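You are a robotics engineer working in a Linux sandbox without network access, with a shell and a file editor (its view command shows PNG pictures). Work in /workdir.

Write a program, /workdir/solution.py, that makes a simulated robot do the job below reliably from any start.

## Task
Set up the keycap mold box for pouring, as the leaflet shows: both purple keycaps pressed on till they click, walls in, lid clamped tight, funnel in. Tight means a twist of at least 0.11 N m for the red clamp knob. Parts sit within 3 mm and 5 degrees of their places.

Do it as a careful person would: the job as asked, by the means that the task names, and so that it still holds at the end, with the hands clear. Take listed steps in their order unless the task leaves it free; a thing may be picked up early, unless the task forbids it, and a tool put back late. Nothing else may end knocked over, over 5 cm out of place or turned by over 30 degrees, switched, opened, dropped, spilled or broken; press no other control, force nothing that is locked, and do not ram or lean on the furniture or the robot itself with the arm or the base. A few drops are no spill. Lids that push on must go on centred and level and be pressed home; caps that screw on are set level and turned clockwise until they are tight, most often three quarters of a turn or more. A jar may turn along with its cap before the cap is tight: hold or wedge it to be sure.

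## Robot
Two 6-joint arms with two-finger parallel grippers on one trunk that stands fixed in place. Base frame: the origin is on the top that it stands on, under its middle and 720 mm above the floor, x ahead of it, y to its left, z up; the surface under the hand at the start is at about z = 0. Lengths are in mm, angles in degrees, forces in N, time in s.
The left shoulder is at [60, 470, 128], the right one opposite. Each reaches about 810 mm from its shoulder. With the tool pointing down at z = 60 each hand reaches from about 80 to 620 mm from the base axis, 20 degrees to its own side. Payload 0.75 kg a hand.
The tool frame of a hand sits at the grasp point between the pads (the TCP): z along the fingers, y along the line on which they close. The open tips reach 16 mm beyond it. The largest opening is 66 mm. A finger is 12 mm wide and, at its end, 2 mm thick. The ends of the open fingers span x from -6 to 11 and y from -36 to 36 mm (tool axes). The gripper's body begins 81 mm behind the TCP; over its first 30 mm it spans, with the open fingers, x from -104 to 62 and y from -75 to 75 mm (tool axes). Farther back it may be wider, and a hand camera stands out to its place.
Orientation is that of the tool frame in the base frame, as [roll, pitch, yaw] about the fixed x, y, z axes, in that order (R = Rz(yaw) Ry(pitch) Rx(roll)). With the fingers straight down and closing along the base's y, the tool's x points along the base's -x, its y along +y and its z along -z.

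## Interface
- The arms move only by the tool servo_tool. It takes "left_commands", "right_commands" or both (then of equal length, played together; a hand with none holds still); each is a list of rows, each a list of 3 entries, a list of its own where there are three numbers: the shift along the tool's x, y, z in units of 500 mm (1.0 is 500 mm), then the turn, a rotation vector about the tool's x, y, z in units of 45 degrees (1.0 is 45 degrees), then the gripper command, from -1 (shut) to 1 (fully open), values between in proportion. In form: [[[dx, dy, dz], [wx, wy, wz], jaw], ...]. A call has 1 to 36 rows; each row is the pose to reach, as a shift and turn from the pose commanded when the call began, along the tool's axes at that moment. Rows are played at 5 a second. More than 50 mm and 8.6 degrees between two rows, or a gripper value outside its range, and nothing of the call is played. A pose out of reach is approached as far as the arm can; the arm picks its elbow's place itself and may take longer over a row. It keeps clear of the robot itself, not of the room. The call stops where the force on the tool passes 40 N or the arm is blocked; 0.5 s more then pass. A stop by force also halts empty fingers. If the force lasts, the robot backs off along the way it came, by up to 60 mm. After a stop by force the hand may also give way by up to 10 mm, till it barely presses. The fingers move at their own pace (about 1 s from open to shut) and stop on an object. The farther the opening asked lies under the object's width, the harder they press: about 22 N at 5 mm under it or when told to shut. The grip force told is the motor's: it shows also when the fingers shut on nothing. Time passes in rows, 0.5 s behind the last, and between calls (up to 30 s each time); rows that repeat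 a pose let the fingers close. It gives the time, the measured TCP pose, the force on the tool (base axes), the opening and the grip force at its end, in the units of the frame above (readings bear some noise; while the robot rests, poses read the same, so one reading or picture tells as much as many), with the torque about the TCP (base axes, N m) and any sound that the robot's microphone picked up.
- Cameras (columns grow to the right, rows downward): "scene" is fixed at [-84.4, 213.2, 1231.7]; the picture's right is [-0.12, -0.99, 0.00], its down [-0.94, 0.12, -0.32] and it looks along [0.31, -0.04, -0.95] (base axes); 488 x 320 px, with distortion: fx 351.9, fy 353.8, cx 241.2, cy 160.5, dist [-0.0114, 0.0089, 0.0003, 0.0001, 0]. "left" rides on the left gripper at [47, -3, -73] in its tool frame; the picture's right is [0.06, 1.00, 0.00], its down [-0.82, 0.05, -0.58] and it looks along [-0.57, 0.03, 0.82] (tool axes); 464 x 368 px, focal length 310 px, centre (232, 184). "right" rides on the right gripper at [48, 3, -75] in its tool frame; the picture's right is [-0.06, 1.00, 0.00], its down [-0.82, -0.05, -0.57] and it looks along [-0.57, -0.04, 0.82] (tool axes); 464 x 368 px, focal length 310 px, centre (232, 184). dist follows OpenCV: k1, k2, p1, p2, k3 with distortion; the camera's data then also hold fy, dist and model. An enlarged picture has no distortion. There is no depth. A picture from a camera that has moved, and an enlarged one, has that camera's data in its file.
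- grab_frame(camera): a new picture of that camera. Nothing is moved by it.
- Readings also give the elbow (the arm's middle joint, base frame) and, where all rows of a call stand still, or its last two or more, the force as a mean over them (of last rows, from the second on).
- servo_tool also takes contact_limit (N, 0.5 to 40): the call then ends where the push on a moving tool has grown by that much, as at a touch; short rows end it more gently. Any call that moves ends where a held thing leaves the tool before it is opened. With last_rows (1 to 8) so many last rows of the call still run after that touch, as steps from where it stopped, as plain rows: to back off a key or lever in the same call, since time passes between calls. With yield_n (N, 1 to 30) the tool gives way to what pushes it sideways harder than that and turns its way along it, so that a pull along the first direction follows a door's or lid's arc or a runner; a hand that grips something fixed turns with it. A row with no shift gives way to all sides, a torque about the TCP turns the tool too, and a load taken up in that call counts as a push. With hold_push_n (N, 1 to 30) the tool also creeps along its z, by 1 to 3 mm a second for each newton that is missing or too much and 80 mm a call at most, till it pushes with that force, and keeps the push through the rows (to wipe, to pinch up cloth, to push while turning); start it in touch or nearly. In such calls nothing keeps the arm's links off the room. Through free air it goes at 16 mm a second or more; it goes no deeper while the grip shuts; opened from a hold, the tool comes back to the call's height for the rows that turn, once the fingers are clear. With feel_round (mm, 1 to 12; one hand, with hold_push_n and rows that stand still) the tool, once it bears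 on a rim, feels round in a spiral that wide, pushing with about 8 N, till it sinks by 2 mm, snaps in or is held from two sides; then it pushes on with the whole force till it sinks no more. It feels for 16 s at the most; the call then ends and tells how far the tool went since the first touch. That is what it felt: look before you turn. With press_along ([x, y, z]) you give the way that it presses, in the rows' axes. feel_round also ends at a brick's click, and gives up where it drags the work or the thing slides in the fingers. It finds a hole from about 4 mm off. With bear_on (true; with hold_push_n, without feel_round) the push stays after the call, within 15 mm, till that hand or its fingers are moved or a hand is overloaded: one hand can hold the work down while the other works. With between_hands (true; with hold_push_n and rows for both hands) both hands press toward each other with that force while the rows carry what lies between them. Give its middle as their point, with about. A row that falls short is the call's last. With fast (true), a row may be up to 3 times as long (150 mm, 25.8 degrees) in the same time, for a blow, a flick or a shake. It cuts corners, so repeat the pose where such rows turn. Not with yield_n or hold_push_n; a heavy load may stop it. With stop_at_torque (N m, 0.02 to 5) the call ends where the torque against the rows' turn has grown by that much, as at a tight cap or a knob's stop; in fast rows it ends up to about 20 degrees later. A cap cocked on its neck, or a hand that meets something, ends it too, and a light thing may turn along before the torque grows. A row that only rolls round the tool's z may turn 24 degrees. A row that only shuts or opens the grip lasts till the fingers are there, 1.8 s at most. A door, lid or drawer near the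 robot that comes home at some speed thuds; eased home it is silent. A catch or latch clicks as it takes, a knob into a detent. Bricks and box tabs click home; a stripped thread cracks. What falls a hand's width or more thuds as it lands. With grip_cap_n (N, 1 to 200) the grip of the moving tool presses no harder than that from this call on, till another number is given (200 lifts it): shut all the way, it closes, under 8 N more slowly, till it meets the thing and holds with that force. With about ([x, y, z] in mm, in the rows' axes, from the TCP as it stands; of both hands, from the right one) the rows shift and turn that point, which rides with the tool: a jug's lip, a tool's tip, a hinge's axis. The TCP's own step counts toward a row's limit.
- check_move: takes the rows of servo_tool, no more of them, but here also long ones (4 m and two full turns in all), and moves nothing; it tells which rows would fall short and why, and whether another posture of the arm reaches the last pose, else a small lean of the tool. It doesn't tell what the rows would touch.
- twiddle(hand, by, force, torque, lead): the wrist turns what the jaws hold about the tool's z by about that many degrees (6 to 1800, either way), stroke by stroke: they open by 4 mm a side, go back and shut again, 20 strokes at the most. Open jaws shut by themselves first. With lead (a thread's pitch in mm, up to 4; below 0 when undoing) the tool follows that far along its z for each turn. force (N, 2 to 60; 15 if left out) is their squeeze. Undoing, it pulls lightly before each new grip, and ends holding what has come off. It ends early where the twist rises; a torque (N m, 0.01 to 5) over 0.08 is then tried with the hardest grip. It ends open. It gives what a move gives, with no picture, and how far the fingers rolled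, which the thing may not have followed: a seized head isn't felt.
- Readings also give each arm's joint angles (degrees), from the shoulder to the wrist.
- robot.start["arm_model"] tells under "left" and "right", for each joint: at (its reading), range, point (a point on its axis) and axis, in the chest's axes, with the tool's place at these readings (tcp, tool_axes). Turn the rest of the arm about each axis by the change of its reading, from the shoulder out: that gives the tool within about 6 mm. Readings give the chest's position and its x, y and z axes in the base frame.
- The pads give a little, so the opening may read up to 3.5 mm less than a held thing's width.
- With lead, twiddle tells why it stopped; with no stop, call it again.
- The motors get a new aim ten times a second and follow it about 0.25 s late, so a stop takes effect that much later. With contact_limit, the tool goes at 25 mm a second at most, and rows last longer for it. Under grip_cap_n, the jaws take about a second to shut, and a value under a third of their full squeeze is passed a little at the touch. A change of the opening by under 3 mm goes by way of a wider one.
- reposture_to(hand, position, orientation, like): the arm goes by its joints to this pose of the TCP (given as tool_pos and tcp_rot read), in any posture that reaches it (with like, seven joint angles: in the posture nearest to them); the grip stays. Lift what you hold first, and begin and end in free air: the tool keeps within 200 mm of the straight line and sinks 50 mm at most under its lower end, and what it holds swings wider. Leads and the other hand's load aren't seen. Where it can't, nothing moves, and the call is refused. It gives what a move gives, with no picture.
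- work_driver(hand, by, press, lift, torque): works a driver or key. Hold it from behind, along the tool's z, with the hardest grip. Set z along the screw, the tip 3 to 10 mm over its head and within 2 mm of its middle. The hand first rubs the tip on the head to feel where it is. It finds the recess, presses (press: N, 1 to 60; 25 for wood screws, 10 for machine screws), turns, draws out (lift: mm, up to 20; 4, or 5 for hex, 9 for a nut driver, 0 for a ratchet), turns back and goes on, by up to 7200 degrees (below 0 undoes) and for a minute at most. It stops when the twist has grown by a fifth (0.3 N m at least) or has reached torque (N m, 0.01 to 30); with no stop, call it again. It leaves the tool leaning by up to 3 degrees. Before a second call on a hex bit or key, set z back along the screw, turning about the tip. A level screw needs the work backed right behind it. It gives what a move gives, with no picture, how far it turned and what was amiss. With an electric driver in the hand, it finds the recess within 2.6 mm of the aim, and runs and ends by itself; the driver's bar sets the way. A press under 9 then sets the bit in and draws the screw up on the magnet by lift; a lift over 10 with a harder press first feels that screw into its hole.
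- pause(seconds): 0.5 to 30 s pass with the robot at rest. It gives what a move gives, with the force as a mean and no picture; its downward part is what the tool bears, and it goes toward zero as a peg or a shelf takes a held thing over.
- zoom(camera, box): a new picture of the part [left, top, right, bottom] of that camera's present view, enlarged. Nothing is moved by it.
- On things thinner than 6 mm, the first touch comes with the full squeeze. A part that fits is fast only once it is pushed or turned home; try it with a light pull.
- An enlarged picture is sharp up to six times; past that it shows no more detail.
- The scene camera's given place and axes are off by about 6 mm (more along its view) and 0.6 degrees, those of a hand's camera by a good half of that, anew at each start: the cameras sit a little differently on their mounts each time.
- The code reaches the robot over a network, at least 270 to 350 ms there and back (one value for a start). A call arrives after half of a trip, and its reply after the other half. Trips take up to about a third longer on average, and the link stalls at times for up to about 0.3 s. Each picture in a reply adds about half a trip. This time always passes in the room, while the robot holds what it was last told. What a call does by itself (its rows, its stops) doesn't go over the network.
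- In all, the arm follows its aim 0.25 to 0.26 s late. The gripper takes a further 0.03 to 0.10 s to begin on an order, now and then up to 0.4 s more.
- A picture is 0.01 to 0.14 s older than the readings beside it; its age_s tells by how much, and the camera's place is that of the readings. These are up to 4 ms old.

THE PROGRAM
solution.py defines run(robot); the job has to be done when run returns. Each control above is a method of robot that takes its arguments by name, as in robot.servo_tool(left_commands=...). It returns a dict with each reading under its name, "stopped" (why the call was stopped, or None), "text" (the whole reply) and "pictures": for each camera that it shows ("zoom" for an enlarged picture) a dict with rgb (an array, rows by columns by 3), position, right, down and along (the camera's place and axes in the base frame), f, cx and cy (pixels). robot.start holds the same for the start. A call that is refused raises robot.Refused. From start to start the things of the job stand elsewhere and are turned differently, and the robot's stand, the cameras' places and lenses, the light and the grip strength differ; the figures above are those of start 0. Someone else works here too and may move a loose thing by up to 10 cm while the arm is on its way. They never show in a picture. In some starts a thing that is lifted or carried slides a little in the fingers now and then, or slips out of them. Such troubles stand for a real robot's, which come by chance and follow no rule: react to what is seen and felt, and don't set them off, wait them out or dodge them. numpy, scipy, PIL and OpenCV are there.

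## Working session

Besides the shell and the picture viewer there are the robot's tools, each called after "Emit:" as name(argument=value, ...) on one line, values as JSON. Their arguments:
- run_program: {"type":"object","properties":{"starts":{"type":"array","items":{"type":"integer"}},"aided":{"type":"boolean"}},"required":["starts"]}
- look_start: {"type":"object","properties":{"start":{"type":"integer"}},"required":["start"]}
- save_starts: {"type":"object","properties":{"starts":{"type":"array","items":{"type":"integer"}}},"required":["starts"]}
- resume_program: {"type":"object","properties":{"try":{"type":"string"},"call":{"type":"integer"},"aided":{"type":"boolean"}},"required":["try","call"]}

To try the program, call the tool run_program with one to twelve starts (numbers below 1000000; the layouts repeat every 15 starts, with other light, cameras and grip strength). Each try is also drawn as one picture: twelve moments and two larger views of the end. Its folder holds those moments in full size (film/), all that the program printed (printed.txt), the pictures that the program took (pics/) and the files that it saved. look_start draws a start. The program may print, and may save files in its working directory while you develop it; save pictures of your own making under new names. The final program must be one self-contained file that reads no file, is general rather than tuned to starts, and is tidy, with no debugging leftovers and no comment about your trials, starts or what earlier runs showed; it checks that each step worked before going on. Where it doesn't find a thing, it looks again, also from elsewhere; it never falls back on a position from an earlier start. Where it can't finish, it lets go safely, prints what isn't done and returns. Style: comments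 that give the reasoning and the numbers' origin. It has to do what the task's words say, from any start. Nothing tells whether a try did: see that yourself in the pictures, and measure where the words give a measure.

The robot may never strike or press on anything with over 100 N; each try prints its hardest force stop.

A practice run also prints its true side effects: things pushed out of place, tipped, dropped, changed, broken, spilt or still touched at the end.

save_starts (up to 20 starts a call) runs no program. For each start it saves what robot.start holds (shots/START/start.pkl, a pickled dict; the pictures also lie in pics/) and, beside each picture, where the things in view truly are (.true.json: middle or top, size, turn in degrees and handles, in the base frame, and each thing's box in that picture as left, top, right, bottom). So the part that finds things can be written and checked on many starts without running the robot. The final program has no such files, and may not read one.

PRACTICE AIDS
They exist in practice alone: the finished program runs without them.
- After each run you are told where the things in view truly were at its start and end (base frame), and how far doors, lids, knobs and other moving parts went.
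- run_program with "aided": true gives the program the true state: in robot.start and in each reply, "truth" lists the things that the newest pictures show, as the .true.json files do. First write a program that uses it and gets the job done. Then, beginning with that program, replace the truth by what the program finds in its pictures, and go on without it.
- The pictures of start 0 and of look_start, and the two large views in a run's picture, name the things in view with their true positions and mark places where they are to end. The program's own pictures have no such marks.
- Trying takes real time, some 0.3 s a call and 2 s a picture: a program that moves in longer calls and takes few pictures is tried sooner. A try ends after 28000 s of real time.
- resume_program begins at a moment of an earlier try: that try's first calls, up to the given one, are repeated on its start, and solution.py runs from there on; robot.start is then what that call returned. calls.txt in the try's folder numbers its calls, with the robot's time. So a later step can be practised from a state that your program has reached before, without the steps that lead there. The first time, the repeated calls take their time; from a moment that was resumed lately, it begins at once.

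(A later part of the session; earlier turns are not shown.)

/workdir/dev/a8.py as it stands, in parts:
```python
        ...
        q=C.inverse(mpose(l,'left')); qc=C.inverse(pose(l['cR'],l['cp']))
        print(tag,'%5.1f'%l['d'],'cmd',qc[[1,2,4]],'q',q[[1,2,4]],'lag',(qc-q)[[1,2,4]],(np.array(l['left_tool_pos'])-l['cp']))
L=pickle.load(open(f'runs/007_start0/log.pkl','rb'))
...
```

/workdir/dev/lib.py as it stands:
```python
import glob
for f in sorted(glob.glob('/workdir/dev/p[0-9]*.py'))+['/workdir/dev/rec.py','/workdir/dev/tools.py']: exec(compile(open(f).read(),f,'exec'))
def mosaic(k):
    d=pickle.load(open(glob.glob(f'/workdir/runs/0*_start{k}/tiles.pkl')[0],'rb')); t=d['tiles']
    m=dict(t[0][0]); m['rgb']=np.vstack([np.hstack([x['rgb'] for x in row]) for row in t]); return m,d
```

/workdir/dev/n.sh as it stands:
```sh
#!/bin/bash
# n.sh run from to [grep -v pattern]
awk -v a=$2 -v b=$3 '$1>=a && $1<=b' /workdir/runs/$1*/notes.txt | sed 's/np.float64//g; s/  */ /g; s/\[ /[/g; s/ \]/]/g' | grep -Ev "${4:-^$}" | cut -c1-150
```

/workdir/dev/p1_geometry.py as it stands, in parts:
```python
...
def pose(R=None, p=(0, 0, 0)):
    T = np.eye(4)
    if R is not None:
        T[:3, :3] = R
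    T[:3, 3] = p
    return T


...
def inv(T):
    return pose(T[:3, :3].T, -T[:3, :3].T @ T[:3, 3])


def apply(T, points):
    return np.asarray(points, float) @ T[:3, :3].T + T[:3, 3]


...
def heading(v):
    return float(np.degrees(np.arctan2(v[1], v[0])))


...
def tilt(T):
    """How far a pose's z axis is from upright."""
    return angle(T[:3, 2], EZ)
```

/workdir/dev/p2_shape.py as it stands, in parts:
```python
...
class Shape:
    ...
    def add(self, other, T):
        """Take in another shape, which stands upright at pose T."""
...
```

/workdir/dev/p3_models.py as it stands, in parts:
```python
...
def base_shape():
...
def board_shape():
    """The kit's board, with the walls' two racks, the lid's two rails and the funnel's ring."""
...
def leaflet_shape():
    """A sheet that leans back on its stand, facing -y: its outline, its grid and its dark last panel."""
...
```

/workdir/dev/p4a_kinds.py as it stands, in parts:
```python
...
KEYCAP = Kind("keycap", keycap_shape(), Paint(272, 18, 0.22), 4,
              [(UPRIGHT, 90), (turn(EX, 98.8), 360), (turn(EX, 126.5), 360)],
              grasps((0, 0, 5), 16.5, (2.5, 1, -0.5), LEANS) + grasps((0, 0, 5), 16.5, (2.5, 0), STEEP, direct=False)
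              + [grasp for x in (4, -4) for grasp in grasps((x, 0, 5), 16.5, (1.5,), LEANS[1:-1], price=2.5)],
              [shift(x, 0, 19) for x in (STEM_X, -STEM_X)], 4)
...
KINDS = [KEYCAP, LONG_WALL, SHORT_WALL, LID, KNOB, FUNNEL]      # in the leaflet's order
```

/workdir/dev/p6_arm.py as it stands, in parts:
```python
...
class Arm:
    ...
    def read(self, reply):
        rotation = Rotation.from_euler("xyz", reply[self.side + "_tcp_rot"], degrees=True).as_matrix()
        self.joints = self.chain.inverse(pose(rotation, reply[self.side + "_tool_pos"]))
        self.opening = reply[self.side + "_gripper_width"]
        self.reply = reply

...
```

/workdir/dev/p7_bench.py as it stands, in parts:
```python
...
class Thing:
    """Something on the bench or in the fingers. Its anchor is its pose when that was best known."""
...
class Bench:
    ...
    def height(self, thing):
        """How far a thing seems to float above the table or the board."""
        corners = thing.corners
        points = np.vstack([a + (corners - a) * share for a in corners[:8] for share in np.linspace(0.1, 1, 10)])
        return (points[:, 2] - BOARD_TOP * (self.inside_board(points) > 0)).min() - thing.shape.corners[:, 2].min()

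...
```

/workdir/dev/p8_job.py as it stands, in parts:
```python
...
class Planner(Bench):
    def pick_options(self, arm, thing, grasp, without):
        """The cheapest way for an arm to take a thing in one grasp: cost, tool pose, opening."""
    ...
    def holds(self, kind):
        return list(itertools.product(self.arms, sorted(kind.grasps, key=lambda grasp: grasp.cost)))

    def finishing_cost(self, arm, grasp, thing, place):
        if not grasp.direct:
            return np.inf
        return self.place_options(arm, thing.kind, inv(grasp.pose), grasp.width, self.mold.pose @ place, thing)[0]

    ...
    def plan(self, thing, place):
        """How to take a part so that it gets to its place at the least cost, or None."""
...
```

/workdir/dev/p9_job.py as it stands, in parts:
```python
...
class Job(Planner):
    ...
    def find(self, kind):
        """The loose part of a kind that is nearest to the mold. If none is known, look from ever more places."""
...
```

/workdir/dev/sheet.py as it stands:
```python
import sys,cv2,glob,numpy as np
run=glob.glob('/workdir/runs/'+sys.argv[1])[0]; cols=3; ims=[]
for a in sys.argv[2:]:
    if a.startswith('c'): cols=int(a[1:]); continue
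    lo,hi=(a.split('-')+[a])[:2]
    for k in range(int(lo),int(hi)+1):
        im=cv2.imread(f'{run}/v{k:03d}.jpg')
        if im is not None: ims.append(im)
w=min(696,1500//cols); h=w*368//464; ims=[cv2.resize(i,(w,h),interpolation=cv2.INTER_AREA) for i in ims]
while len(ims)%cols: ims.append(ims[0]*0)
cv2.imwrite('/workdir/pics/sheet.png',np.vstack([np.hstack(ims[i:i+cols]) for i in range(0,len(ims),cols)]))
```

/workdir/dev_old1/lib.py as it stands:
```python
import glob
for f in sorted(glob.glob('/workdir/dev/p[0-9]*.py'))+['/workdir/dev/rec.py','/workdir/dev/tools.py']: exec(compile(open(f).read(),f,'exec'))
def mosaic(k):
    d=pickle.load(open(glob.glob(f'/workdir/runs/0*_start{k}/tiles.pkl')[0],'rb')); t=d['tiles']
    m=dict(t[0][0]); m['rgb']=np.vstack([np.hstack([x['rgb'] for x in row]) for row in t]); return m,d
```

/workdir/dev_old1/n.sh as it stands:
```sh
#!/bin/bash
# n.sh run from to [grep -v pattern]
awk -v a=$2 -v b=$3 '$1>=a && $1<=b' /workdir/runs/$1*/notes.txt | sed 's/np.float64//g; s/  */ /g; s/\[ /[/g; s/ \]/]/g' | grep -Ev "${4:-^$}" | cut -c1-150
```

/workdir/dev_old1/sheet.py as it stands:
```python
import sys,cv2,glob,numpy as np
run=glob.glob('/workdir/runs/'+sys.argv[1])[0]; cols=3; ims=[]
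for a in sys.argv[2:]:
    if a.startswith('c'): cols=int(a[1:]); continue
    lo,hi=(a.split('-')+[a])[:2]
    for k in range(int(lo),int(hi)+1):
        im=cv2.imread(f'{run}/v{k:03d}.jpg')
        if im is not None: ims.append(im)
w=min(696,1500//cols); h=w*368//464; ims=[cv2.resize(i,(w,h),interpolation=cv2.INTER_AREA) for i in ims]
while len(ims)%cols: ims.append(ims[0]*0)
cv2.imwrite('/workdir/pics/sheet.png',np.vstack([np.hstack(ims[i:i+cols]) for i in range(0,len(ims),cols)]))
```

View /workdir/pics/sheet.png

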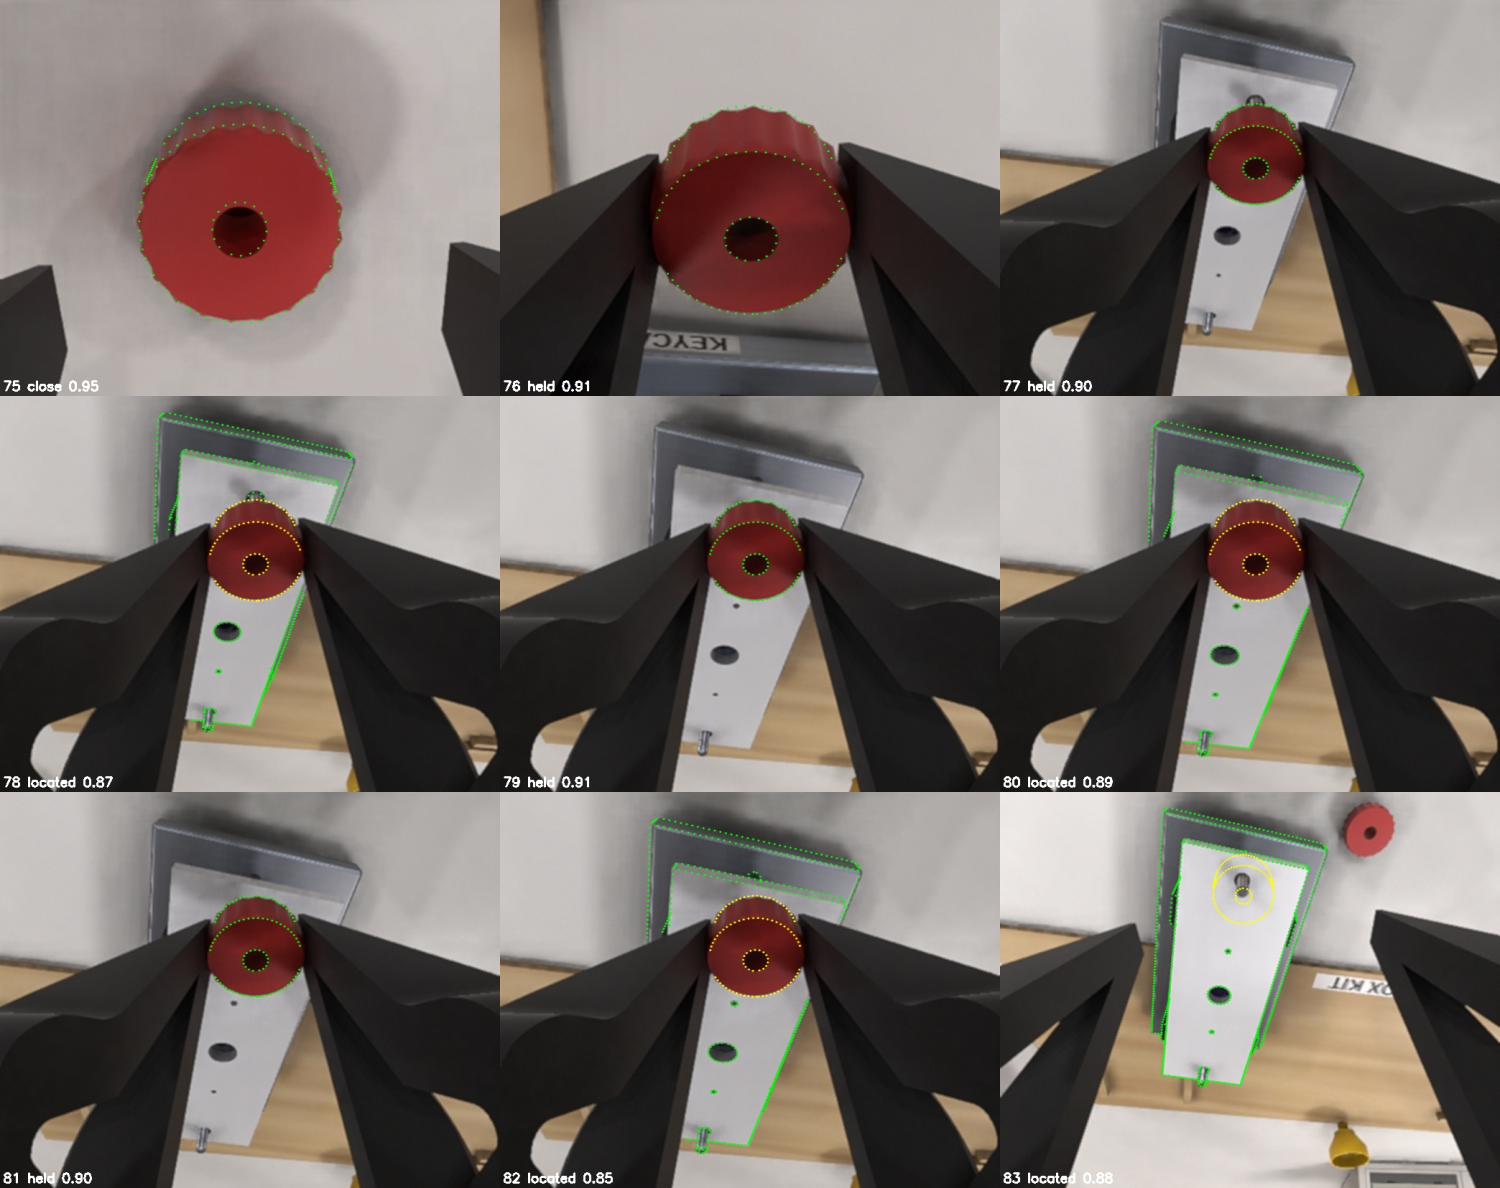

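```bash
cd /workdir; cat > dev/st.py <<'E'
exec(open('/workdir/dev/lib.py').read())
def state_job(run,n,layout):
    S=pickle.load(open(f'/workdir/shots/{layout}/start.pkl','rb'))
    class R: start=S
    J=Job(R); d=pickle.load(open(glob.glob(f'/workdir/runs/{run}/state{n}.pkl')[0],'rb'))
    K={k.name:k for k in KINDS}
    for a,s in zip(J.arms,d['arms']): a.offsets,a.mount,a.joints=s['offsets'],s['mount'],s['joints']
    J.leaflet=Thing(leaflet_shape(),d['leaflet']); J.board=Thing(board_shape(),d['board']); J.mold=Thing(base_shape(),d['mold'])
    J.loose=[Thing(K[n].shape,T,K[n],s) for n,T,s in d['loose']]
    for n,p in d['fitted']: J.mold.shape.add(K[n].shape,p); J.fitted.append((K[n],p))
    return J
E
cat > dev/a1.py <<'E'
exec(open('/workdir/dev/st.py').read())
J=state_job('017_start12',1,12)
for t in J.loose: print(t.kind.name,t.middle,round(tilt(t.pose)),round(t.score,2),round(J.height(t),1))
print('mold',J.mold.pose[:3,3],heading(J.mold.pose[:3,0]),'board',J.board.pose[:3,3],heading(J.board.pose[:3,0]))
for t in J.loose:
    if t.kind is KEYCAP:
        print('keycap',t.middle,apply(inv(J.board.pose),t.middle))
        for arm,g in J.holds(KEYCAP)[:60]:
            if g.cost<1.5: print(arm.side,round(g.cost,2),J.pick_options(arm,t,g,t)[::2],[J.finishing_cost(arm,g,t,p) for p in KEYCAP.places])
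E
OMP_NUM_THREADS=1 python3 dev/a1.py; dev/n.sh 017_start12 0 60 | head -60
```

```text
long wall [339.51 276.92  23.27] 4 0.71 -1.5
long wall [283.84 278.77  22.98] 4 0.69 -2.4
short wall [336.59 184.37  21.51] 4 0.79 -2.7
short wall [280.82 186.77  21.32] 4 0.81 -3.2
lid [ 305.1  -159.88    7.92] 3 1.0 -5.4
knob [378.46  51.55  10.03] 6 0.81 -4.6
knob [210.78 -77.34  10.11] 5 0.87 -4.5
funnel [ 121.97 -104.81   17.32] 65 0.73 2.4
keycap [ 415.13 -361.7     9.9 ] 3 0.44 2.0
keycap [306.45 -27.05  14.49] 0 0.93 0.1
keycap [348.41 132.82  14.71] 1 0.74 0.2
mold [189.99  23.88   7.75] 164.21742184936716 board [269.01  48.08   0.  ] -91.52413224616285
keycap [ 415.13 -361.7     9.9 ] [405.75 156.97   9.9 ]
left 0.0 (inf, None) [np.float64(0.23140983465867992), np.float64(0.2205488916746052)]
left 0.72 (inf, None) [np.float64(0.271499855756495), np.float64(0.2580045184678561)]
left 0.72 (inf, None) [np.float64(0.20357817260939579), np.float64(0.37769493066907195)]
left 0.9 (inf, None) [np.float64(0.2314002534891486), np.float64(0.22054031663912066)]
right 0.0 (np.float64(0.28115553259496456), 31.5) [np.float64(0.2880723439697083), np.float64(0.29927821590352094)]
right 0.72 (np.float64(0.38538914215158493), 31.5) [np.float64(0.3178138691082296), np.float64(0.3285471673564288)]
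right 0.72 (np.float64(0.19357917806551117), 31.5) [np.float64(0.3184342232940305), np.float64(0.2702533690220149)]
right 0.9 (np.float64(0.27984344913817927), 31.5) [np.float64(0.22626205866064472), np.float64(0.21511504956281152)]
keycap [306.45 -27.05  14.49] [74.11 39.43 14.49]
left 0.0 (np.float64(0.20914299173733933), 31.5) [np.float64(0.23140983465867992), np.float64(0.2205488916746052)]
left 0.72 (np.float64(0.9995631832123886), 31.5) [np.float64(0.271499855756495), np.float64(0.2580045184678561)]
left 0.72 (np.float64(1.025667693073386), 31.5) [np.float64(0.20357817260939579), np.float64(0.37769493066907195)]
left 0.9 (np.float64(0.20804699550235267), 31.5) [np.float64(0.2314002534891486), np.float64(0.22054031663912066)]
right 0.0 (np.float64(0.6869477360926791), 31.5) [np.float64(0.2880723439697083), np.float64(0.29927821590352094)]
right 0.72 (np.float64(0.9459729256088978), 31.5) [np.float64(0.3178138691082296), np.float64(0.3285471673564288)]
right 0.72 (np.float64(0.7934704510323003), 31.5) [np.float64(0.3184342232940305), np.float64(0.2702533690220149)]
right 0.9 (np.float64(0.6869478248413539), 31.5) [np.float64(0.22626205866064472), np.float64(0.21511504956281152)]
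keycap [348.41 132.82  14.71] [-86.82  77.12  14.71]
left 0.0 (np.float64(0.328942616208478), 31.5) [np.float64(0.23140983465867992), np.float64(0.2205488916746052)]
left 0.72 (np.float64(0.5308620669027322), 31.5) [np.float64(0.271499855756495), np.float64(0.2580045184678561)]
left 0.72 (np.float64(0.2804051519468522), 31.5) [np.float64(0.20357817260939579), np.float64(0.37769493066907195)]
left 0.9 (np.float64(0.3277918243817538), 31.5) [np.float64(0.2314002534891486), np.float64(0.22054031663912066)]
right 0.0 (inf, None) [np.float64(0.2880723439697083), np.float64(0.29927821590352094)]
right 0.72 (inf, None) [np.float64(0.3178138691082296), np.float64(0.3285471673564288)]
right 0.72 (inf, None) [np.float64(0.3184342232940305), np.float64(0.2702533690220149)]
right 0.9 (inf, None) [np.float64(0.22626205866064472), np.float64(0.21511504956281152)]
1 mount left 1.0 [4.06 0.58 -4.26 -0.4 -0.02 -0.28]
2 mount right 1.0 [1.98 2.31 -5.92 -0.06 -0.01 0.41]
14 survey [0.91, 0.72, 0.89] [('keycap', (0.62), 2), ('keycap', (0.65), 137), ('long wall', (0.71), 4), ('long wall', (0.69), 4), ('short wall', (0.79
14 v000 scene
16 view 0.78 1843 [-11.12 1.34 -2.16 0.19 -0.04 -3.88]
18 view 0.87 1399 [-5.12 1.79 -0.27 0.06 1.31 0.38]
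20 view 0.69 1561 [-5.79 0.19 3.48 -1.06 0.15 0.54]
22 view 0.76 1608 [0.45 0.3 -0.88 -0.02 -0.43 -0.01]
24 view 0.79 1749 [0.62 0.23 -0.34 0.84 -0.28 -0.11]
26 view 0.83 1399 [-0.11 1.28 -0.04 0.79 0.09 -0.01]
26 calibrated right 215 True 32 6 1.26 [0.01 -0.28 -0.01 -1.31 0.49 4.83] [189.51 29.1 7.42] 1.32
30 view 0.84 1652 [9.76 -4.76 -2.81 -0.19 -1.91 0.78]
32 view 0.75 1564 [-3.66 2.37 -6.85 2.48 0.43 -0.16]
34 view 0.7 1579 [2.4 -0.46 1.73 0.7 -0.56 0.23]
36 view 0.77 1748 [0.55 -0.03 -0.04 0.16 -0.02 0.13]
38 view 0.73 1738 [-1.11 0.62 -0.06 -0.44 0.39 -0.32]
40 view 0.85 1303 [-1.02 0.4 0.16 -0.18 0.64 -0.16]
40 calibrated left 215 True 40 6 1.14 [0.01 -0.69 0.39 1.19 0.22 -2.68] [189.99 23.88 7.75] 1.88
40 ===== keycap
43 free 0.9 347 [-0.11 0.15 2.63 0.55 0.05 -0.22] tilt 2.76 z 9.85
43 level 7.0 0.88 [0.04 0.02 -0.17 -2.18 0.41 -0.18] z 7.05
43 leaning 0.85 [-0. 0.05 0.43 1. 0.29 -0.33] tilt 3.18
43 v001 keycap [0.88]
45 free 0.92 352 [1.16 -1.29 1.7 -0.59 -0.85 0.18] tilt 1.93 z 9.87
45 level 7.0 0.92 [-0.77 0.8 -1.08 -0.52 1.07 0.55] z 7.09
45 leaning 0.92 [-0.43 0.47 -0.65 -0.01 -0.11 0.25] tilt 1.29
45 v002 keycap [0.92, (0.65)]
48 free 0.83 335 [-0.36 0.18 1.53 2.54 -3.91 0.95] tilt 1.78 z 8.95
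48 level 7.0 0.85 [0. -0.19 -0.36 2.28 -2.15 1.04] z 7.06
48 leaning 0.86 [-0.02 -0.14 0.03 3.01 -4.12 1.13] tilt 2.11
48 v003 keycap [0.85]
51 free 0.94 339 [-0.34 -0.25 1.66 0.25 -0.42 0.31] tilt 1.19 z 10.29
51 level 7.0 0.92 [0.3 0.21 -1.52 -0.33 0.61 0.36] z 7.11
51 leaning 0.92 [0.29 0.2 -1.29 -0.13 0.15 0.34] tilt 0.51
51 v004 keycap [0.92, (0.75)]
54 free 0.87 338 [-0.32 0.15 1.54 0.64 -1.95 0.82] tilt 1.48 z 9.64
54 level 7.0 0.88 [0.15 -0.27 -0.99 1.35 -0.67 0.84] z 7.11
54 leaning 0.88 [0.16 -0.27 -0.7 1.35 -2.11 0.96] tilt 1.46
54 v005 keycap [0.88, (0.44)]
57 free 0.91 344 [-0.31 -0.18 1.56 0.87 0.21 0.54] tilt 1.42 z 10.51
57 level 7.0 0.93 [0.32 0.28 -1.83 0.53 1.59 0.57] z 7.12
57 leaning 0.91 [0.29 0.27 -1.54 0.12 0.52 0.47] tilt 1.15
57 v006 keycap [0.93, (0.74)]
57 TROUBLE no grasp takes the keycap to its place
60 free 0.92 341 [-0.24 0.35 1.64 -0.14 -0.54 0.04] tilt 2.66 z 10.66
60 level 7.0 0.91 [0.26 -0.35 -1.88 -0.1 2.1 -0.1] z 7.14
60 leaning 0.93 [0.23 -0.29 -1.33 0.08 0.04 0.08] tilt 2.09
60 v007 keycap [0.91, (0.4)]
```

```bash
cd /workdir; awk '/===== lid/{c++} c==1' runs/017_start11/notes.txt | sed 's/np.float64//g; s/  */ /g; s/\[ /[/g; s/ \]/]/g' | head -50 | cut -c1-170; grep calibrated runs/017_start11/notes.txt
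```

```text
286 ===== lid
289 located 1.0 380 [0.27 -0.7 0. -0.1 -0.09 -0.18] free 1.0 0.86 
289 v069 located 1.00
289 free 1.0 380 [-0. 0.02 -0. -0.03 -0.49 -0.] tilt 0.62 z 14.8
289 level 15.0 1.0 [-0. -0.14 0.07 0.06 0.08 0.] z 14.87
289 leaning 0.63 [1.72 7.89 -6.77 2.09 -1.07 0.9] tilt 2.27
289 v070 lid [1.0]
293 free 1.0 388 [-0.21 0.04 0.14 -0. -0.56 -0.02] tilt 0.6 z 15.01
293 level 15.0 1.0 [-0.17 -0.04 0.19 0.01 -0.05 -0.02] z 15.05
293 leaning 0.59 [3.58 11.59 -7.16 2.22 -0.5 1.09] tilt 2.19
293 v071 close 1.00
293 pick lid right 6.1 lean 35.92 tilt 0.11 height 7.9 [-0.19 -0.04 0.19 0.01 -0.05 -0.02]
293 TRUE [326.0, -196.0, 18.0] -91.0 0 est-true [-2.95 1.44 0.05]
298 at [1.77 0.95 0.91 0.19 -0.31 -0.19]
299 grip 55.5 32.6 [2.08 1.63 0.92 0.39 -0.46 -0.11]
302 in hand 0.66 369 [-2.39 -0.26 -0.43 0.25 -0.92 -0.05] opening 55.5
302 slid? 0.78 379 [-7.06 -0.05 3.48 0.27 -0.24 -0.34]
302 v072 held 0.66
302 TRUE rel [364.95 284.75 74.] yaw 14.0 tilt 1 base [139.0, 233.0, 37.0] -104.0 3 est rel [-370.03 -282.42 73.48]
302 TROUBLE the lid can't be set down as it is held
304 TROUBLE the lid can't be set down as it is held
305 TROUBLE the lid can't be set down as it is held
306 TROUBLE the lid can't be set down as it is held
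307 TROUBLE the lid can't be set down as it is held
308 TROUBLE the lid can't be set down as it is held
309 TROUBLE the lid can't be set down as it is held
310 TROUBLE the lid can't be set down as it is held
311 TROUBLE the lid can't be set down as it is held
313 TROUBLE the lid can't be set down as it is held
315 TROUBLE the lid can't be set down as it is held
27 calibrated right 215 False 42 6 0.92 [-0.02 -0.78  0.8  -1.26 -0.53 -1.54] [ 322.96 -193.69   14.8 ] 0.06
42 calibrated left 215 True 35 6 1.37 [ 0.02 -0.54  0.07 -0.6   0.12 -0.98] [140.48 234.07   6.86] 2.5
```

```bash
cd /workdir; cat > dev/a1.py <<'E'
exec(open('/workdir/dev/st.py').read())
for n in (1,2,3):
    J=state_job('017_start12',n,12)
    t=J.find(KEYCAP); p=J.plan(t,KEYCAP.places[0]); print(t.middle,tilt(t.pose),p.arm.side,p.cost,[a.joints for a in J.arms])
L=pickle.load(open('/workdir/runs/017_start12/log.pkl','rb'))
for l in L[39:62]: print(l['n'],l['call'],l['kw'],l['r'].get('left_tool_pos'),l['r'].get('right_tool_pos'))
E
OMP_NUM_THREADS=1 python3 dev/a1.py; python3 dev/sheet.py 017_start12 1-6 c3
```

```text
[306.45 -27.05  14.49] 0.007884604390516631 left 0.4405528263960192 [array([-54.71, -29.92, 103.97,  -1.26, 105.71,   2.85]), array([-60.52,  31.91,  66.29,   0.36,  81.04, -21.26])]
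[306.33 -27.26  14.48] 0.0018955663154769245 left 0.43557964555255035 [array([-55.04, -30.23, 105.52,  -0.94, 104.56,   2.63]), array([-60.8 ,  32.32,  66.31,   1.19,  80.91, -21.72])]
[306.48 -27.06  14.47] 0.004408483351478028 left 0.4371706831265974 [array([-54.14, -29.45, 104.17,  -1.25, 105.16,   3.63]), array([-60.89,  31.89,  66.38,   0.69,  81.07, -22.05])]
40 zoom {'camera': 'left', 'box': [88.27706402294251, 0.0, 373.9693137494119, 226.5835084037516]} None None
41 servo_tool {} [164.7, 629.4, 297.1] [166.1, -629.3, 298.5]
42 servo_tool {} [163.8, 629.0, 296.5] [324.1, -26.8, 130.5]
43 grab_frame {'camera': 'right'} None None
44 servo_tool {} [163.4, 628.6, 296.2] [354.0, -82.3, 107.0]
45 grab_frame {'camera': 'right'} None None
46 servo_tool {} [163.1, 628.1, 296.1] [164.5, -629.2, 297.3]
47 servo_tool {} [306.8, -28.6, 104.6] [163.8, -628.8, 297.0]
48 grab_frame {'camera': 'left'} None None
49 servo_tool {} [167.8, 628.7, 300.7] [163.3, -628.4, 296.8]
50 servo_tool {} [167.8, 628.9, 300.3] [308.6, -28.5, 106.1]
51 grab_frame {'camera': 'right'} None None
52 servo_tool {} [167.9, 629.0, 299.9] [168.2, -629.6, 293.2]
53 servo_tool {} [311.4, -29.8, 98.5] [167.4, -629.0, 292.7]
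54 grab_frame {'camera': 'left'} None None
55 servo_tool {} [167.1, 628.5, 300.6] [166.2, -628.7, 292.4]
56 servo_tool {} [167.1, 629.0, 299.9] [311.5, -27.4, 109.1]
57 grab_frame {'camera': 'right'} None None
58 servo_tool {} [167.2, 629.2, 299.5] [164.8, -629.1, 292.2]
59 servo_tool {} [315.7, -28.4, 101.8] [164.2, -628.4, 291.7]
60 grab_frame {'camera': 'left'} None None
61 servo_tool {} [166.9, 631.5, 298.3] [163.6, -628.0, 291.6]
62 servo_tool {} [167.0, 631.6, 297.8] [312.4, -27.9, 107.6]
```

View /workdir/pics/sheet.png

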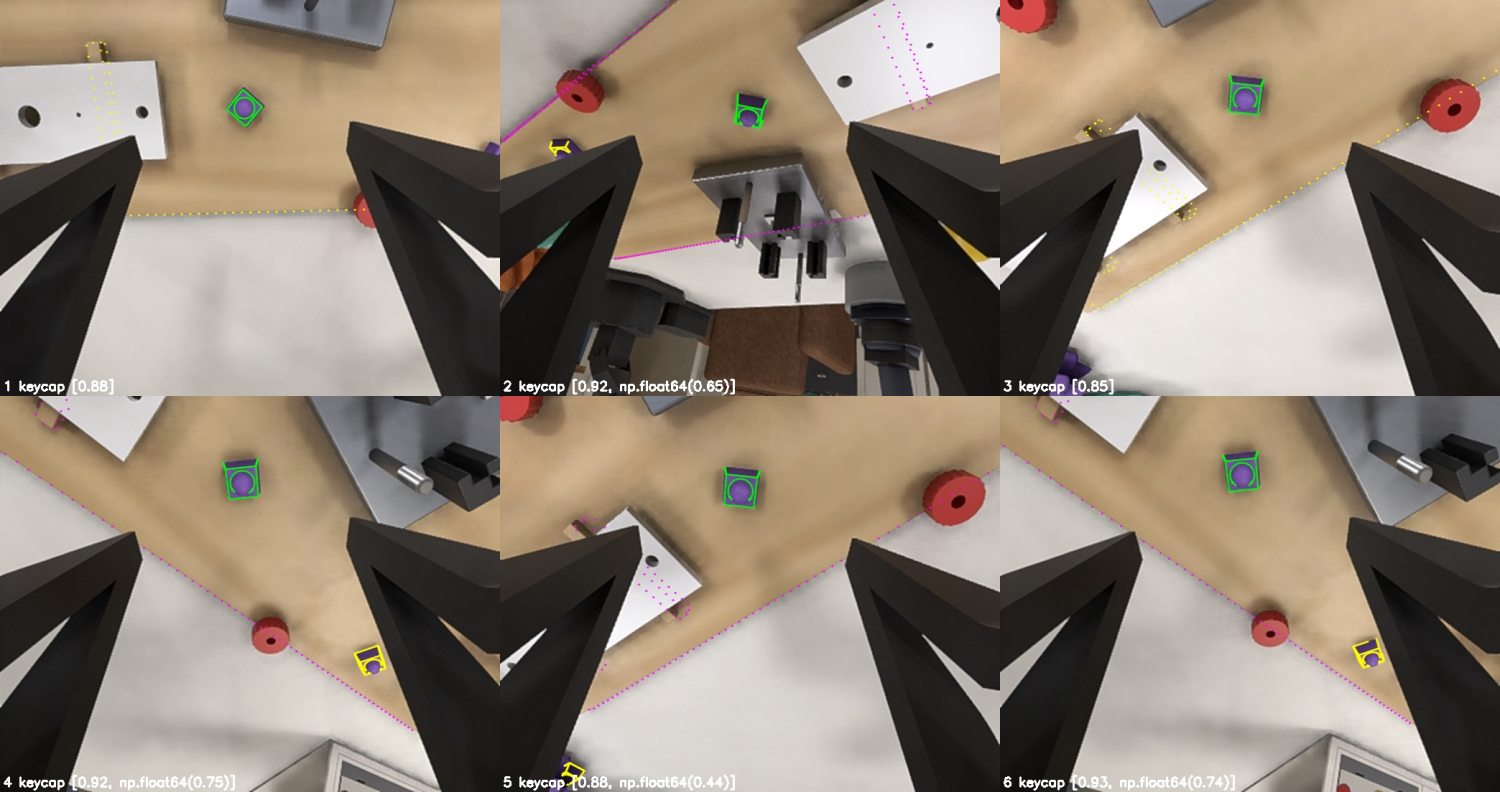

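```bash
cd /workdir; cat > dev/a2.py <<'E'
exec(open('/workdir/dev/lib.py').read())
for k in range(15):
    S=pickle.load(open(f'/workdir/shots/{k}/start.pkl','rb')); p=S['pictures']['scene']
    print(k,np.round(p['position']),np.round(p['along'],2),round(p['f']), S['left_tool_pos'],S['right_tool_pos'],np.round(S['arm_model']['left']['point'][1]))
ims=[]
for k in (8,14,2,6,7,11):
    im=cv2.imread(f'/workdir/runs/017_start{k}/v000.jpg'); ims.append(cv2.resize(im,(750,int(750*im.shape[0]/im.shape[1])),interpolation=cv2.INTER_AREA))
h=max(i.shape[0] for i in ims); ims=[np.pad(i,((0,h-i.shape[0]),(0,0),(0,0))) for i in ims]
cv2.imwrite('/workdir/pics/sheet.png',np.vstack([np.hstack(ims[i:i+2]) for i in (0,2,4)]))
E
OMP_NUM_THREADS=1 python3 dev/a2.py
```

```text
0 [ -84.  213. 1232.] [ 0.31 -0.04 -0.95] 352 [303.8, 287.6, 290.5] [395.1, -469.3, 203.4] [ 60. 470.   0.]
1 [ -75.  124. 1206.] [ 0.28  0.   -0.96] 348 [313.0, 381.3, 255.4] [395.4, -470.0, 203.2] [ 60. 470.   0.]
2 [-425. -552.  781.] [ 0.57  0.63 -0.53] 425 [336.5, 425.4, 323.6] [395.4, -470.5, 203.3] [ 60. 470.   0.]
3 [ -97.   19. 1092.] [ 0.3   0.07 -0.95] 366 [345.3, 70.5, 223.6] [365.4, -201.3, 224.4] [ 60. 470.   0.]
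4 [-147. -536.  988.] [ 0.31  0.57 -0.76] 425 [312.0, 318.7, 274.7] [395.5, -469.8, 203.3] [ 60. 470.   0.]
5 [-301. -442.  998.] [ 0.43  0.54 -0.73] 425 [265.4, 323.7, 338.5] [395.5, -469.9, 203.4] [ 60. 470.   0.]
6 [-161.  132. 1258.] [ 0.25  0.01 -0.97] 354 [335.5, 469.2, 317.8] [395.9, -469.7, 203.6] [ 60. 470.   0.]
7 [ -89.  106. 1026.] [ 0.32  0.03 -0.95] 414 [369.6, 387.0, 263.4] [288.0, -19.7, 222.9] [ 60. 470.   0.]
8 [-588. -979.  757.] [ 0.62  0.67 -0.42] 425 [358.0, 348.2, 249.4] [395.8, -470.2, 203.3] [ 60. 470.   0.]
9 [-168. -468. 1063.] [ 0.3   0.54 -0.78] 425 [256.4, 331.6, 351.4] [395.4, -470.9, 203.2] [ 60. 470.   0.]
10 [ -98.  163. 1081.] [ 0.36  0.02 -0.93] 425 [380.8, 313.4, 224.5] [350.3, -46.1, 222.9] [ 60. 470.   0.]
11 [-201. -434. 1050.] [ 0.31  0.48 -0.82] 417 [293.6, 298.2, 351.5] [395.5, -470.6, 203.7] [ 60. 470.   0.]
12 [ -31.  148. 1111.] [ 0.2   0.03 -0.98] 366 [352.8, 223.6, 224.5] [348.2, -58.1, 222.6] [ 60. 470.   0.]
13 [-127.  363. 1107.] [ 0.32 -0.06 -0.95] 424 [339.6, 430.7, 258.0] [289.6, 1.2, 223.0] [ 60. 470.   0.]
14 [-318. -722.  749.] [ 0.55  0.67 -0.49] 400 [339.6, 359.6, 247.2] [395.6, -469.8, 203.3] [ 60. 470.   0.]
```

View /workdir/pics/sheet.png

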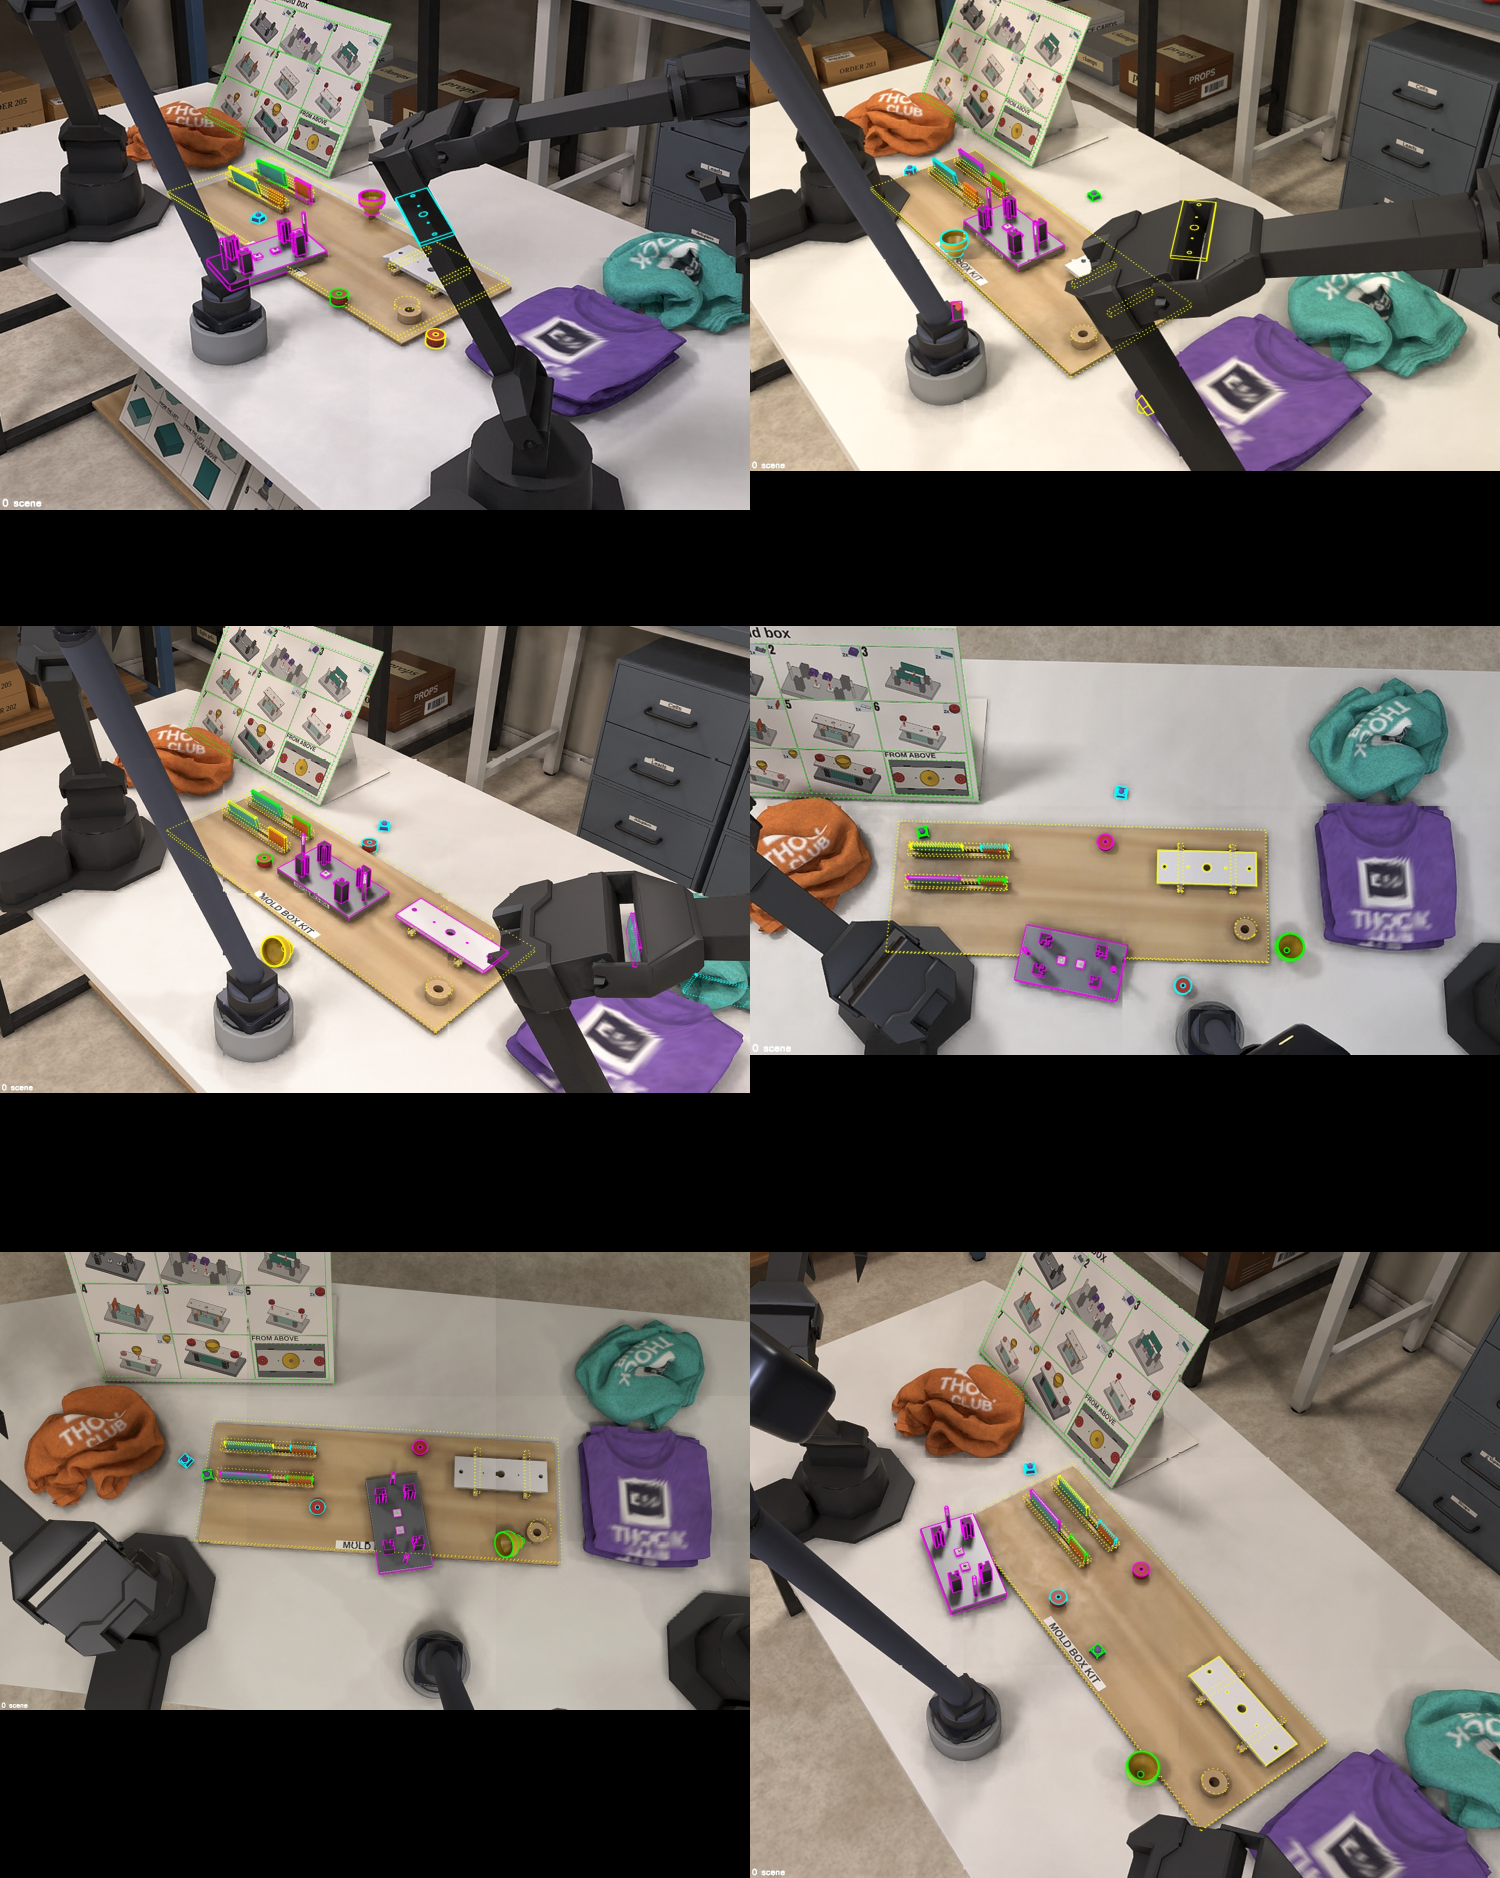

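```bash
cd /workdir; for k in 0 1 2 3 5 6 7 10 11 12; do echo "== $k"; grep calibrated runs/017_start$k/notes.txt | sed 's/  */ /g; s/\[ /[/g' | cut -c1-130; grep -A1 " pick " runs/017_start$k/notes.txt | grep -v "^--" | sed 's/  */ /g; s/\[ /[/g' | awk '/ pick /{s=$3" "$4" "$5; next} {sub(/.*TRUE/,""); gsub(/\.0/,""); print s, $0}' | cut -c1-100; done
```

```text
== 0
24 calibrated right 215 True 33 6 1.55 [-0. 0.09 0.11 1.36 1.26 -2.04] [186.42 37.35 7.69] 0.16
38 calibrated left 215 True 39 6 0.89 [-0.01 -0.1 0.23 0.65 0.08 -0.8 ] [185.48 37.15 8.3 ] 0.63
keycap left 0.2  [348, 203, 15] -97 0 est-true [-1.57 -1.91 -0.55]
keycap left 0.2  [399, 240, 8] -17 0 est-true [-1.74 -22 -0.55]
long wall left  [273, 364, 24] -90 0 est-true [-1.61 -1.35 -0.25]
long wall left  [328, 364, 24] -90 0 est-true [-2.12 -1.32 -0.35]
short wall left  [273, 272, 24] -90 0 est-true [-2.5 -1.67 -0.58]
short wall left  [328, 272, 24] -90 0 est-true [-2.19 -1.99 -1.2 ]
== 1
23 calibrated right 215 False 34 6 0.58 [0. -0.11 0.25 0.02 -1.07 2.71] [314. -58.41 15. ] 0.3
37 calibrated left 215 True 51 6 1.13 [0. -0.11 0.59 -0.67 0.07 2.32] [240.76 151.17 6.42] 0.44
keycap left 1.5  [433, 190, 8] -163 0 est-true [-3.13 29 -0.92]
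keycap left 8.2  [360, 344, 15] 130 0 est-true [-3.43 2.34 -1.62]
long wall left  [277, 374, 24] -90 0 est-true [-3.5 18 -0.8 ]
long wall left  [331, 374, 24] -90 7 est-true [-4.35 0.79 -2.37]
short wall left  [277, 282, 24] -90 0 est-true [-3.43 0.67 -2.14]
short wall left  [332, 282, 24] -90 0 est-true [-3.11 0.59 -2.28]
lid left 1.0  [312, -59, 18] -90 0 est-true [-1.67 0.78 0.95]
knob left 0.1  [340, 217, 14] -128 0 est-true [-1.4 -08 -3.71]
knob left 1.3  [177, 23, 14] -153 0 est-true [-0.52 1.71 -0.21]
== 2
26 calibrated right 215 False 37 6 1.21 [-0.01 -0.56 0.11 -3.67 -2.45 -0.1 ] [316.43 -53.39 15.25] 0.91
39 calibrated left 215 True 50 6 1.08 [0.01 -0.01 -0.14 0.51 -1.06 2.41] [279.41 138.59 7.31] 0.21
keycap left 0.3  [467, 204, 8] -54 0 est-true [4.23 -1.72 -0.29]
keycap left 0.3  [120, 260, 8] -90 0 est-true [4.3 -1.32 -0.47]
long wall left  [280, 370, 24] -90 0 est-true [4.59 -1.2 0.29]
long wall left  [335, 370, 24] -90 0 est-true [4.48 -1.29 0.33]
short wall left  [280, 278, 24] -90 0 est-true [4.3 -1.41 -0.35]
short wall left  [335, 278, 24] -90 0 est-true [4.41 -1.52 -0.25]
lid left 1.1  [315, -63, 18] -90 0 est-true [3.87 -1.3 0.29]
knob left 0.5  [462, 108, 7] -167 0 est-true [-60.6 67.57 6.7 ]
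knob left 0.1  [233, 256, 14] -43 0 est-true [4.58 -1.3 -0.36]
knob left 0.1  [462, 108, 7] -167 0 est-true [3.62 -1.65 -0.35]
== 3
26 calibrated right 215 True 44 6 1.08 [0. -0.48 0.1 0.5 1.12 -1.84] [199.45 -51.76 7.17] 1.95
40 calibrated left 215 True 28 6 1.12 [0. -0.41 0.41 -2.83 0.99 -3.81] [204.41 -46.92 7.76] 1.71
keycap left 0.9  [159, 247, 8] -22 0 est-true [-1.43 5.47 -0.35]
keycap left 0.6  [267, 339, 8] -65 0 est-true [-2.77 6.64 -0.15]
long wall left  [305, 233, 24] -90 0 est-true [-1.63 5.74 0.67]
long wall left  [360, 232, 24] -90 0 est-true [-2.53 7.21 18]
short wall left  [304, 141, 24] -90 0 est-true [-0.53 56 0.11]
short wall left  [359, 141, 24] -90 0 est-true [-0.51 5.47 0.2 ]
lid right 0.5  [338, -200, 18] -90 0 est-true [-3.17 -6.9 1.66]
knob right 2.4  [96, 25, 7] -104 0 est-true [-1.83 0.53 -0.26]
knob right 0.5  [398, -255, 14] 112 0 est-true [-1.68 -2.59 -0.23]
funnel right 3.2  [148, -154, 14] -151 64 est-true [-3.62 -0.13 0.98]
== 5
26 calibrated right 215 False 35 6 1.04 [-0.01 -0.37 0.66 -0.49 -1.59 2.93] [316.09 -60.71 15.06] 0.26
40 calibrated left 215 True 46 6 1.19 [-0. -0.59 -0.11 -2.64 -0.96 0.95] [154.61 173.93 6.62] 6.32
keycap left 3.7  [178, 450, 11] 83 28 est-true [4.94 0.24 7.32]
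keycap left 8.2  [178, 450, 11] 83 28 est-true [5.67 3.83 2.15]
keycap left 5.8  [183, 504, 8] 135 0 est-true [4.9 4.47 -0.12]
== 6
21 calibrated right 215 False 33 6 6.59 [0.05 -0.18 0.3 0.95 -0.35 4.91] [270.21 3.5 15.28] 1.27
42 calibrated right 215 False 33 6 7.5 [0.37 -0.26 0.89 0.1 0.93 6.19] [263.96 -12.23 15.35] 1.0
63 calibrated right 215 False 33 6 7.83 [0.67 0.7 -1.27 0.69 2.11 5.55] [271.68 -4.99 16.81] 2.4
== 7
26 calibrated right 290 False 38 6 1.92 [0.03 -0.13 -0.1 -0.8 -3.49 0.48] [339.08 -84.23 15.63] 0.41
39 calibrated left 215 True 40 6 1.0 [0. -0.39 0.03 3.09 0.69 1.26] [215.3 72.13 7.62] 1.1
keycap left 0.8  [275, 412, 15] 20 0 est-true [-3.81 -4.92 -04]
keycap left 0.7  [301, 457, 8] -30 0 est-true [-2.46 -4.72 -0.6 ]
long wall left  [274, 343, 24] -87 0 est-true [-4.33 -5.57 0.1 ]
long wall left  [329, 345, 24] -87 0 est-true [-4.64 -6.31 0.26]
short wall left  [278, 251, 24] -87 0 est-true [-6.4 -7.58 0.11]
short wall left  [333, 253, 24] -87 0 est-true [-5.9 -8.24 01]
lid right 1.3  [328, -88, 18] -87 0 est-true [10.41 3.69 -0.45]
knob left 0.4  [363, 53, 14] -26 0 est-true [-8.15 -8.33 -0.15]
knob left 0.3  [235, 216, 14] -177 0 est-true [-5.58 -6.76 -0.36]
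== 10
26 calibrated right 215 True 32 6 0.97 [-0. -0.15 -0.08 2.7 -0.37 -0.51] [169.77 -2.82 6.9 ] 3.27
40 calibrated left 215 True 34 6 1.22 [0. -0.19 0.32 0.53 -1.62 -1.77] [163.91 -1.53 6.62] 3.36
keycap left 1.4  [180, 174, 15] 155 0 est-true [2.91 -2.59 0.15]
keycap left 0.4  [67, 277, 8] 180 0 est-true [3.46 -2.36 -0.24]
long wall left  [280, 370, 24] -90 0 est-true [3.5 -13 -0.53]
long wall left  [335, 370, 24] -90 0 est-true [3.38 -18 -0.41]
short wall left  [280, 278, 24] -90 0 est-true [3.46 -2.51 -0.58]
short wall left  [335, 278, 24] -90 0 est-true [3.28 -2.58 -0.63]
lid right 0.5  [315, -63, 18] -90 0 est-true [7.13 -4.92 1.65]
knob right 0.5  [127, -127, 7] -75 0 est-true [63 -2.54 0.65]
knob left 1.6  [70, 69, 7] -52 0 est-true [2.45 -0.55 -0.33]
knob right 0.5  [242, -179, 7] 166 0 est-true [5.2 -4.21 -0.41]
funnel left 0.3  [382, 160, 28] -169 0 est-true [3.45 -1.96 -04]
== 11
27 calibrated right 215 False 42 6 0.92 [-0.02 -0.78 0.8 -1.26 -0.53 -1.54] [322.96 -193.69 14.8 ] 0.06
42 calibrated left 215 True 35 6 1.37 [0.02 -0.54 0.07 -0.6 0.12 -0.98] [140.48 234.07 6.86] 2.5
keycap left 1.5  [341, 344, 8] 152 0 est-true [0.6 -0.71 0.95]
keycap left 0.4  [219, -11, 15] 4 0 est-true [1.34 07 45]
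long wall left  [298, 237, 24] -91 0 est-true [0.93 -3.21 -0.45]
long wall left  [353, 236, 24] -91 0 est-true [0.79 -2.17 -09]
short wall left  [296, 145, 24] -91 0 est-true [1.72 -07 2.67]
short wall left  [351, 144, 24] -91 0 est-true [1.53 0.42 3.1 ]
lid right 6.1  [326, -196, 18] -91 0 est-true [-2.95 1.44 05]
== 12
26 calibrated right 215 True 32 6 1.26 [0.01 -0.28 -0.01 -1.31 0.49 4.83] [189.51 29.1 7.42] 1.32
40 calibrated left 215 True 40 6 1.14 [0.01 -0.69 0.39 1.19 0.22 -2.68] [189.99 23.88 7.75] 1.88
```

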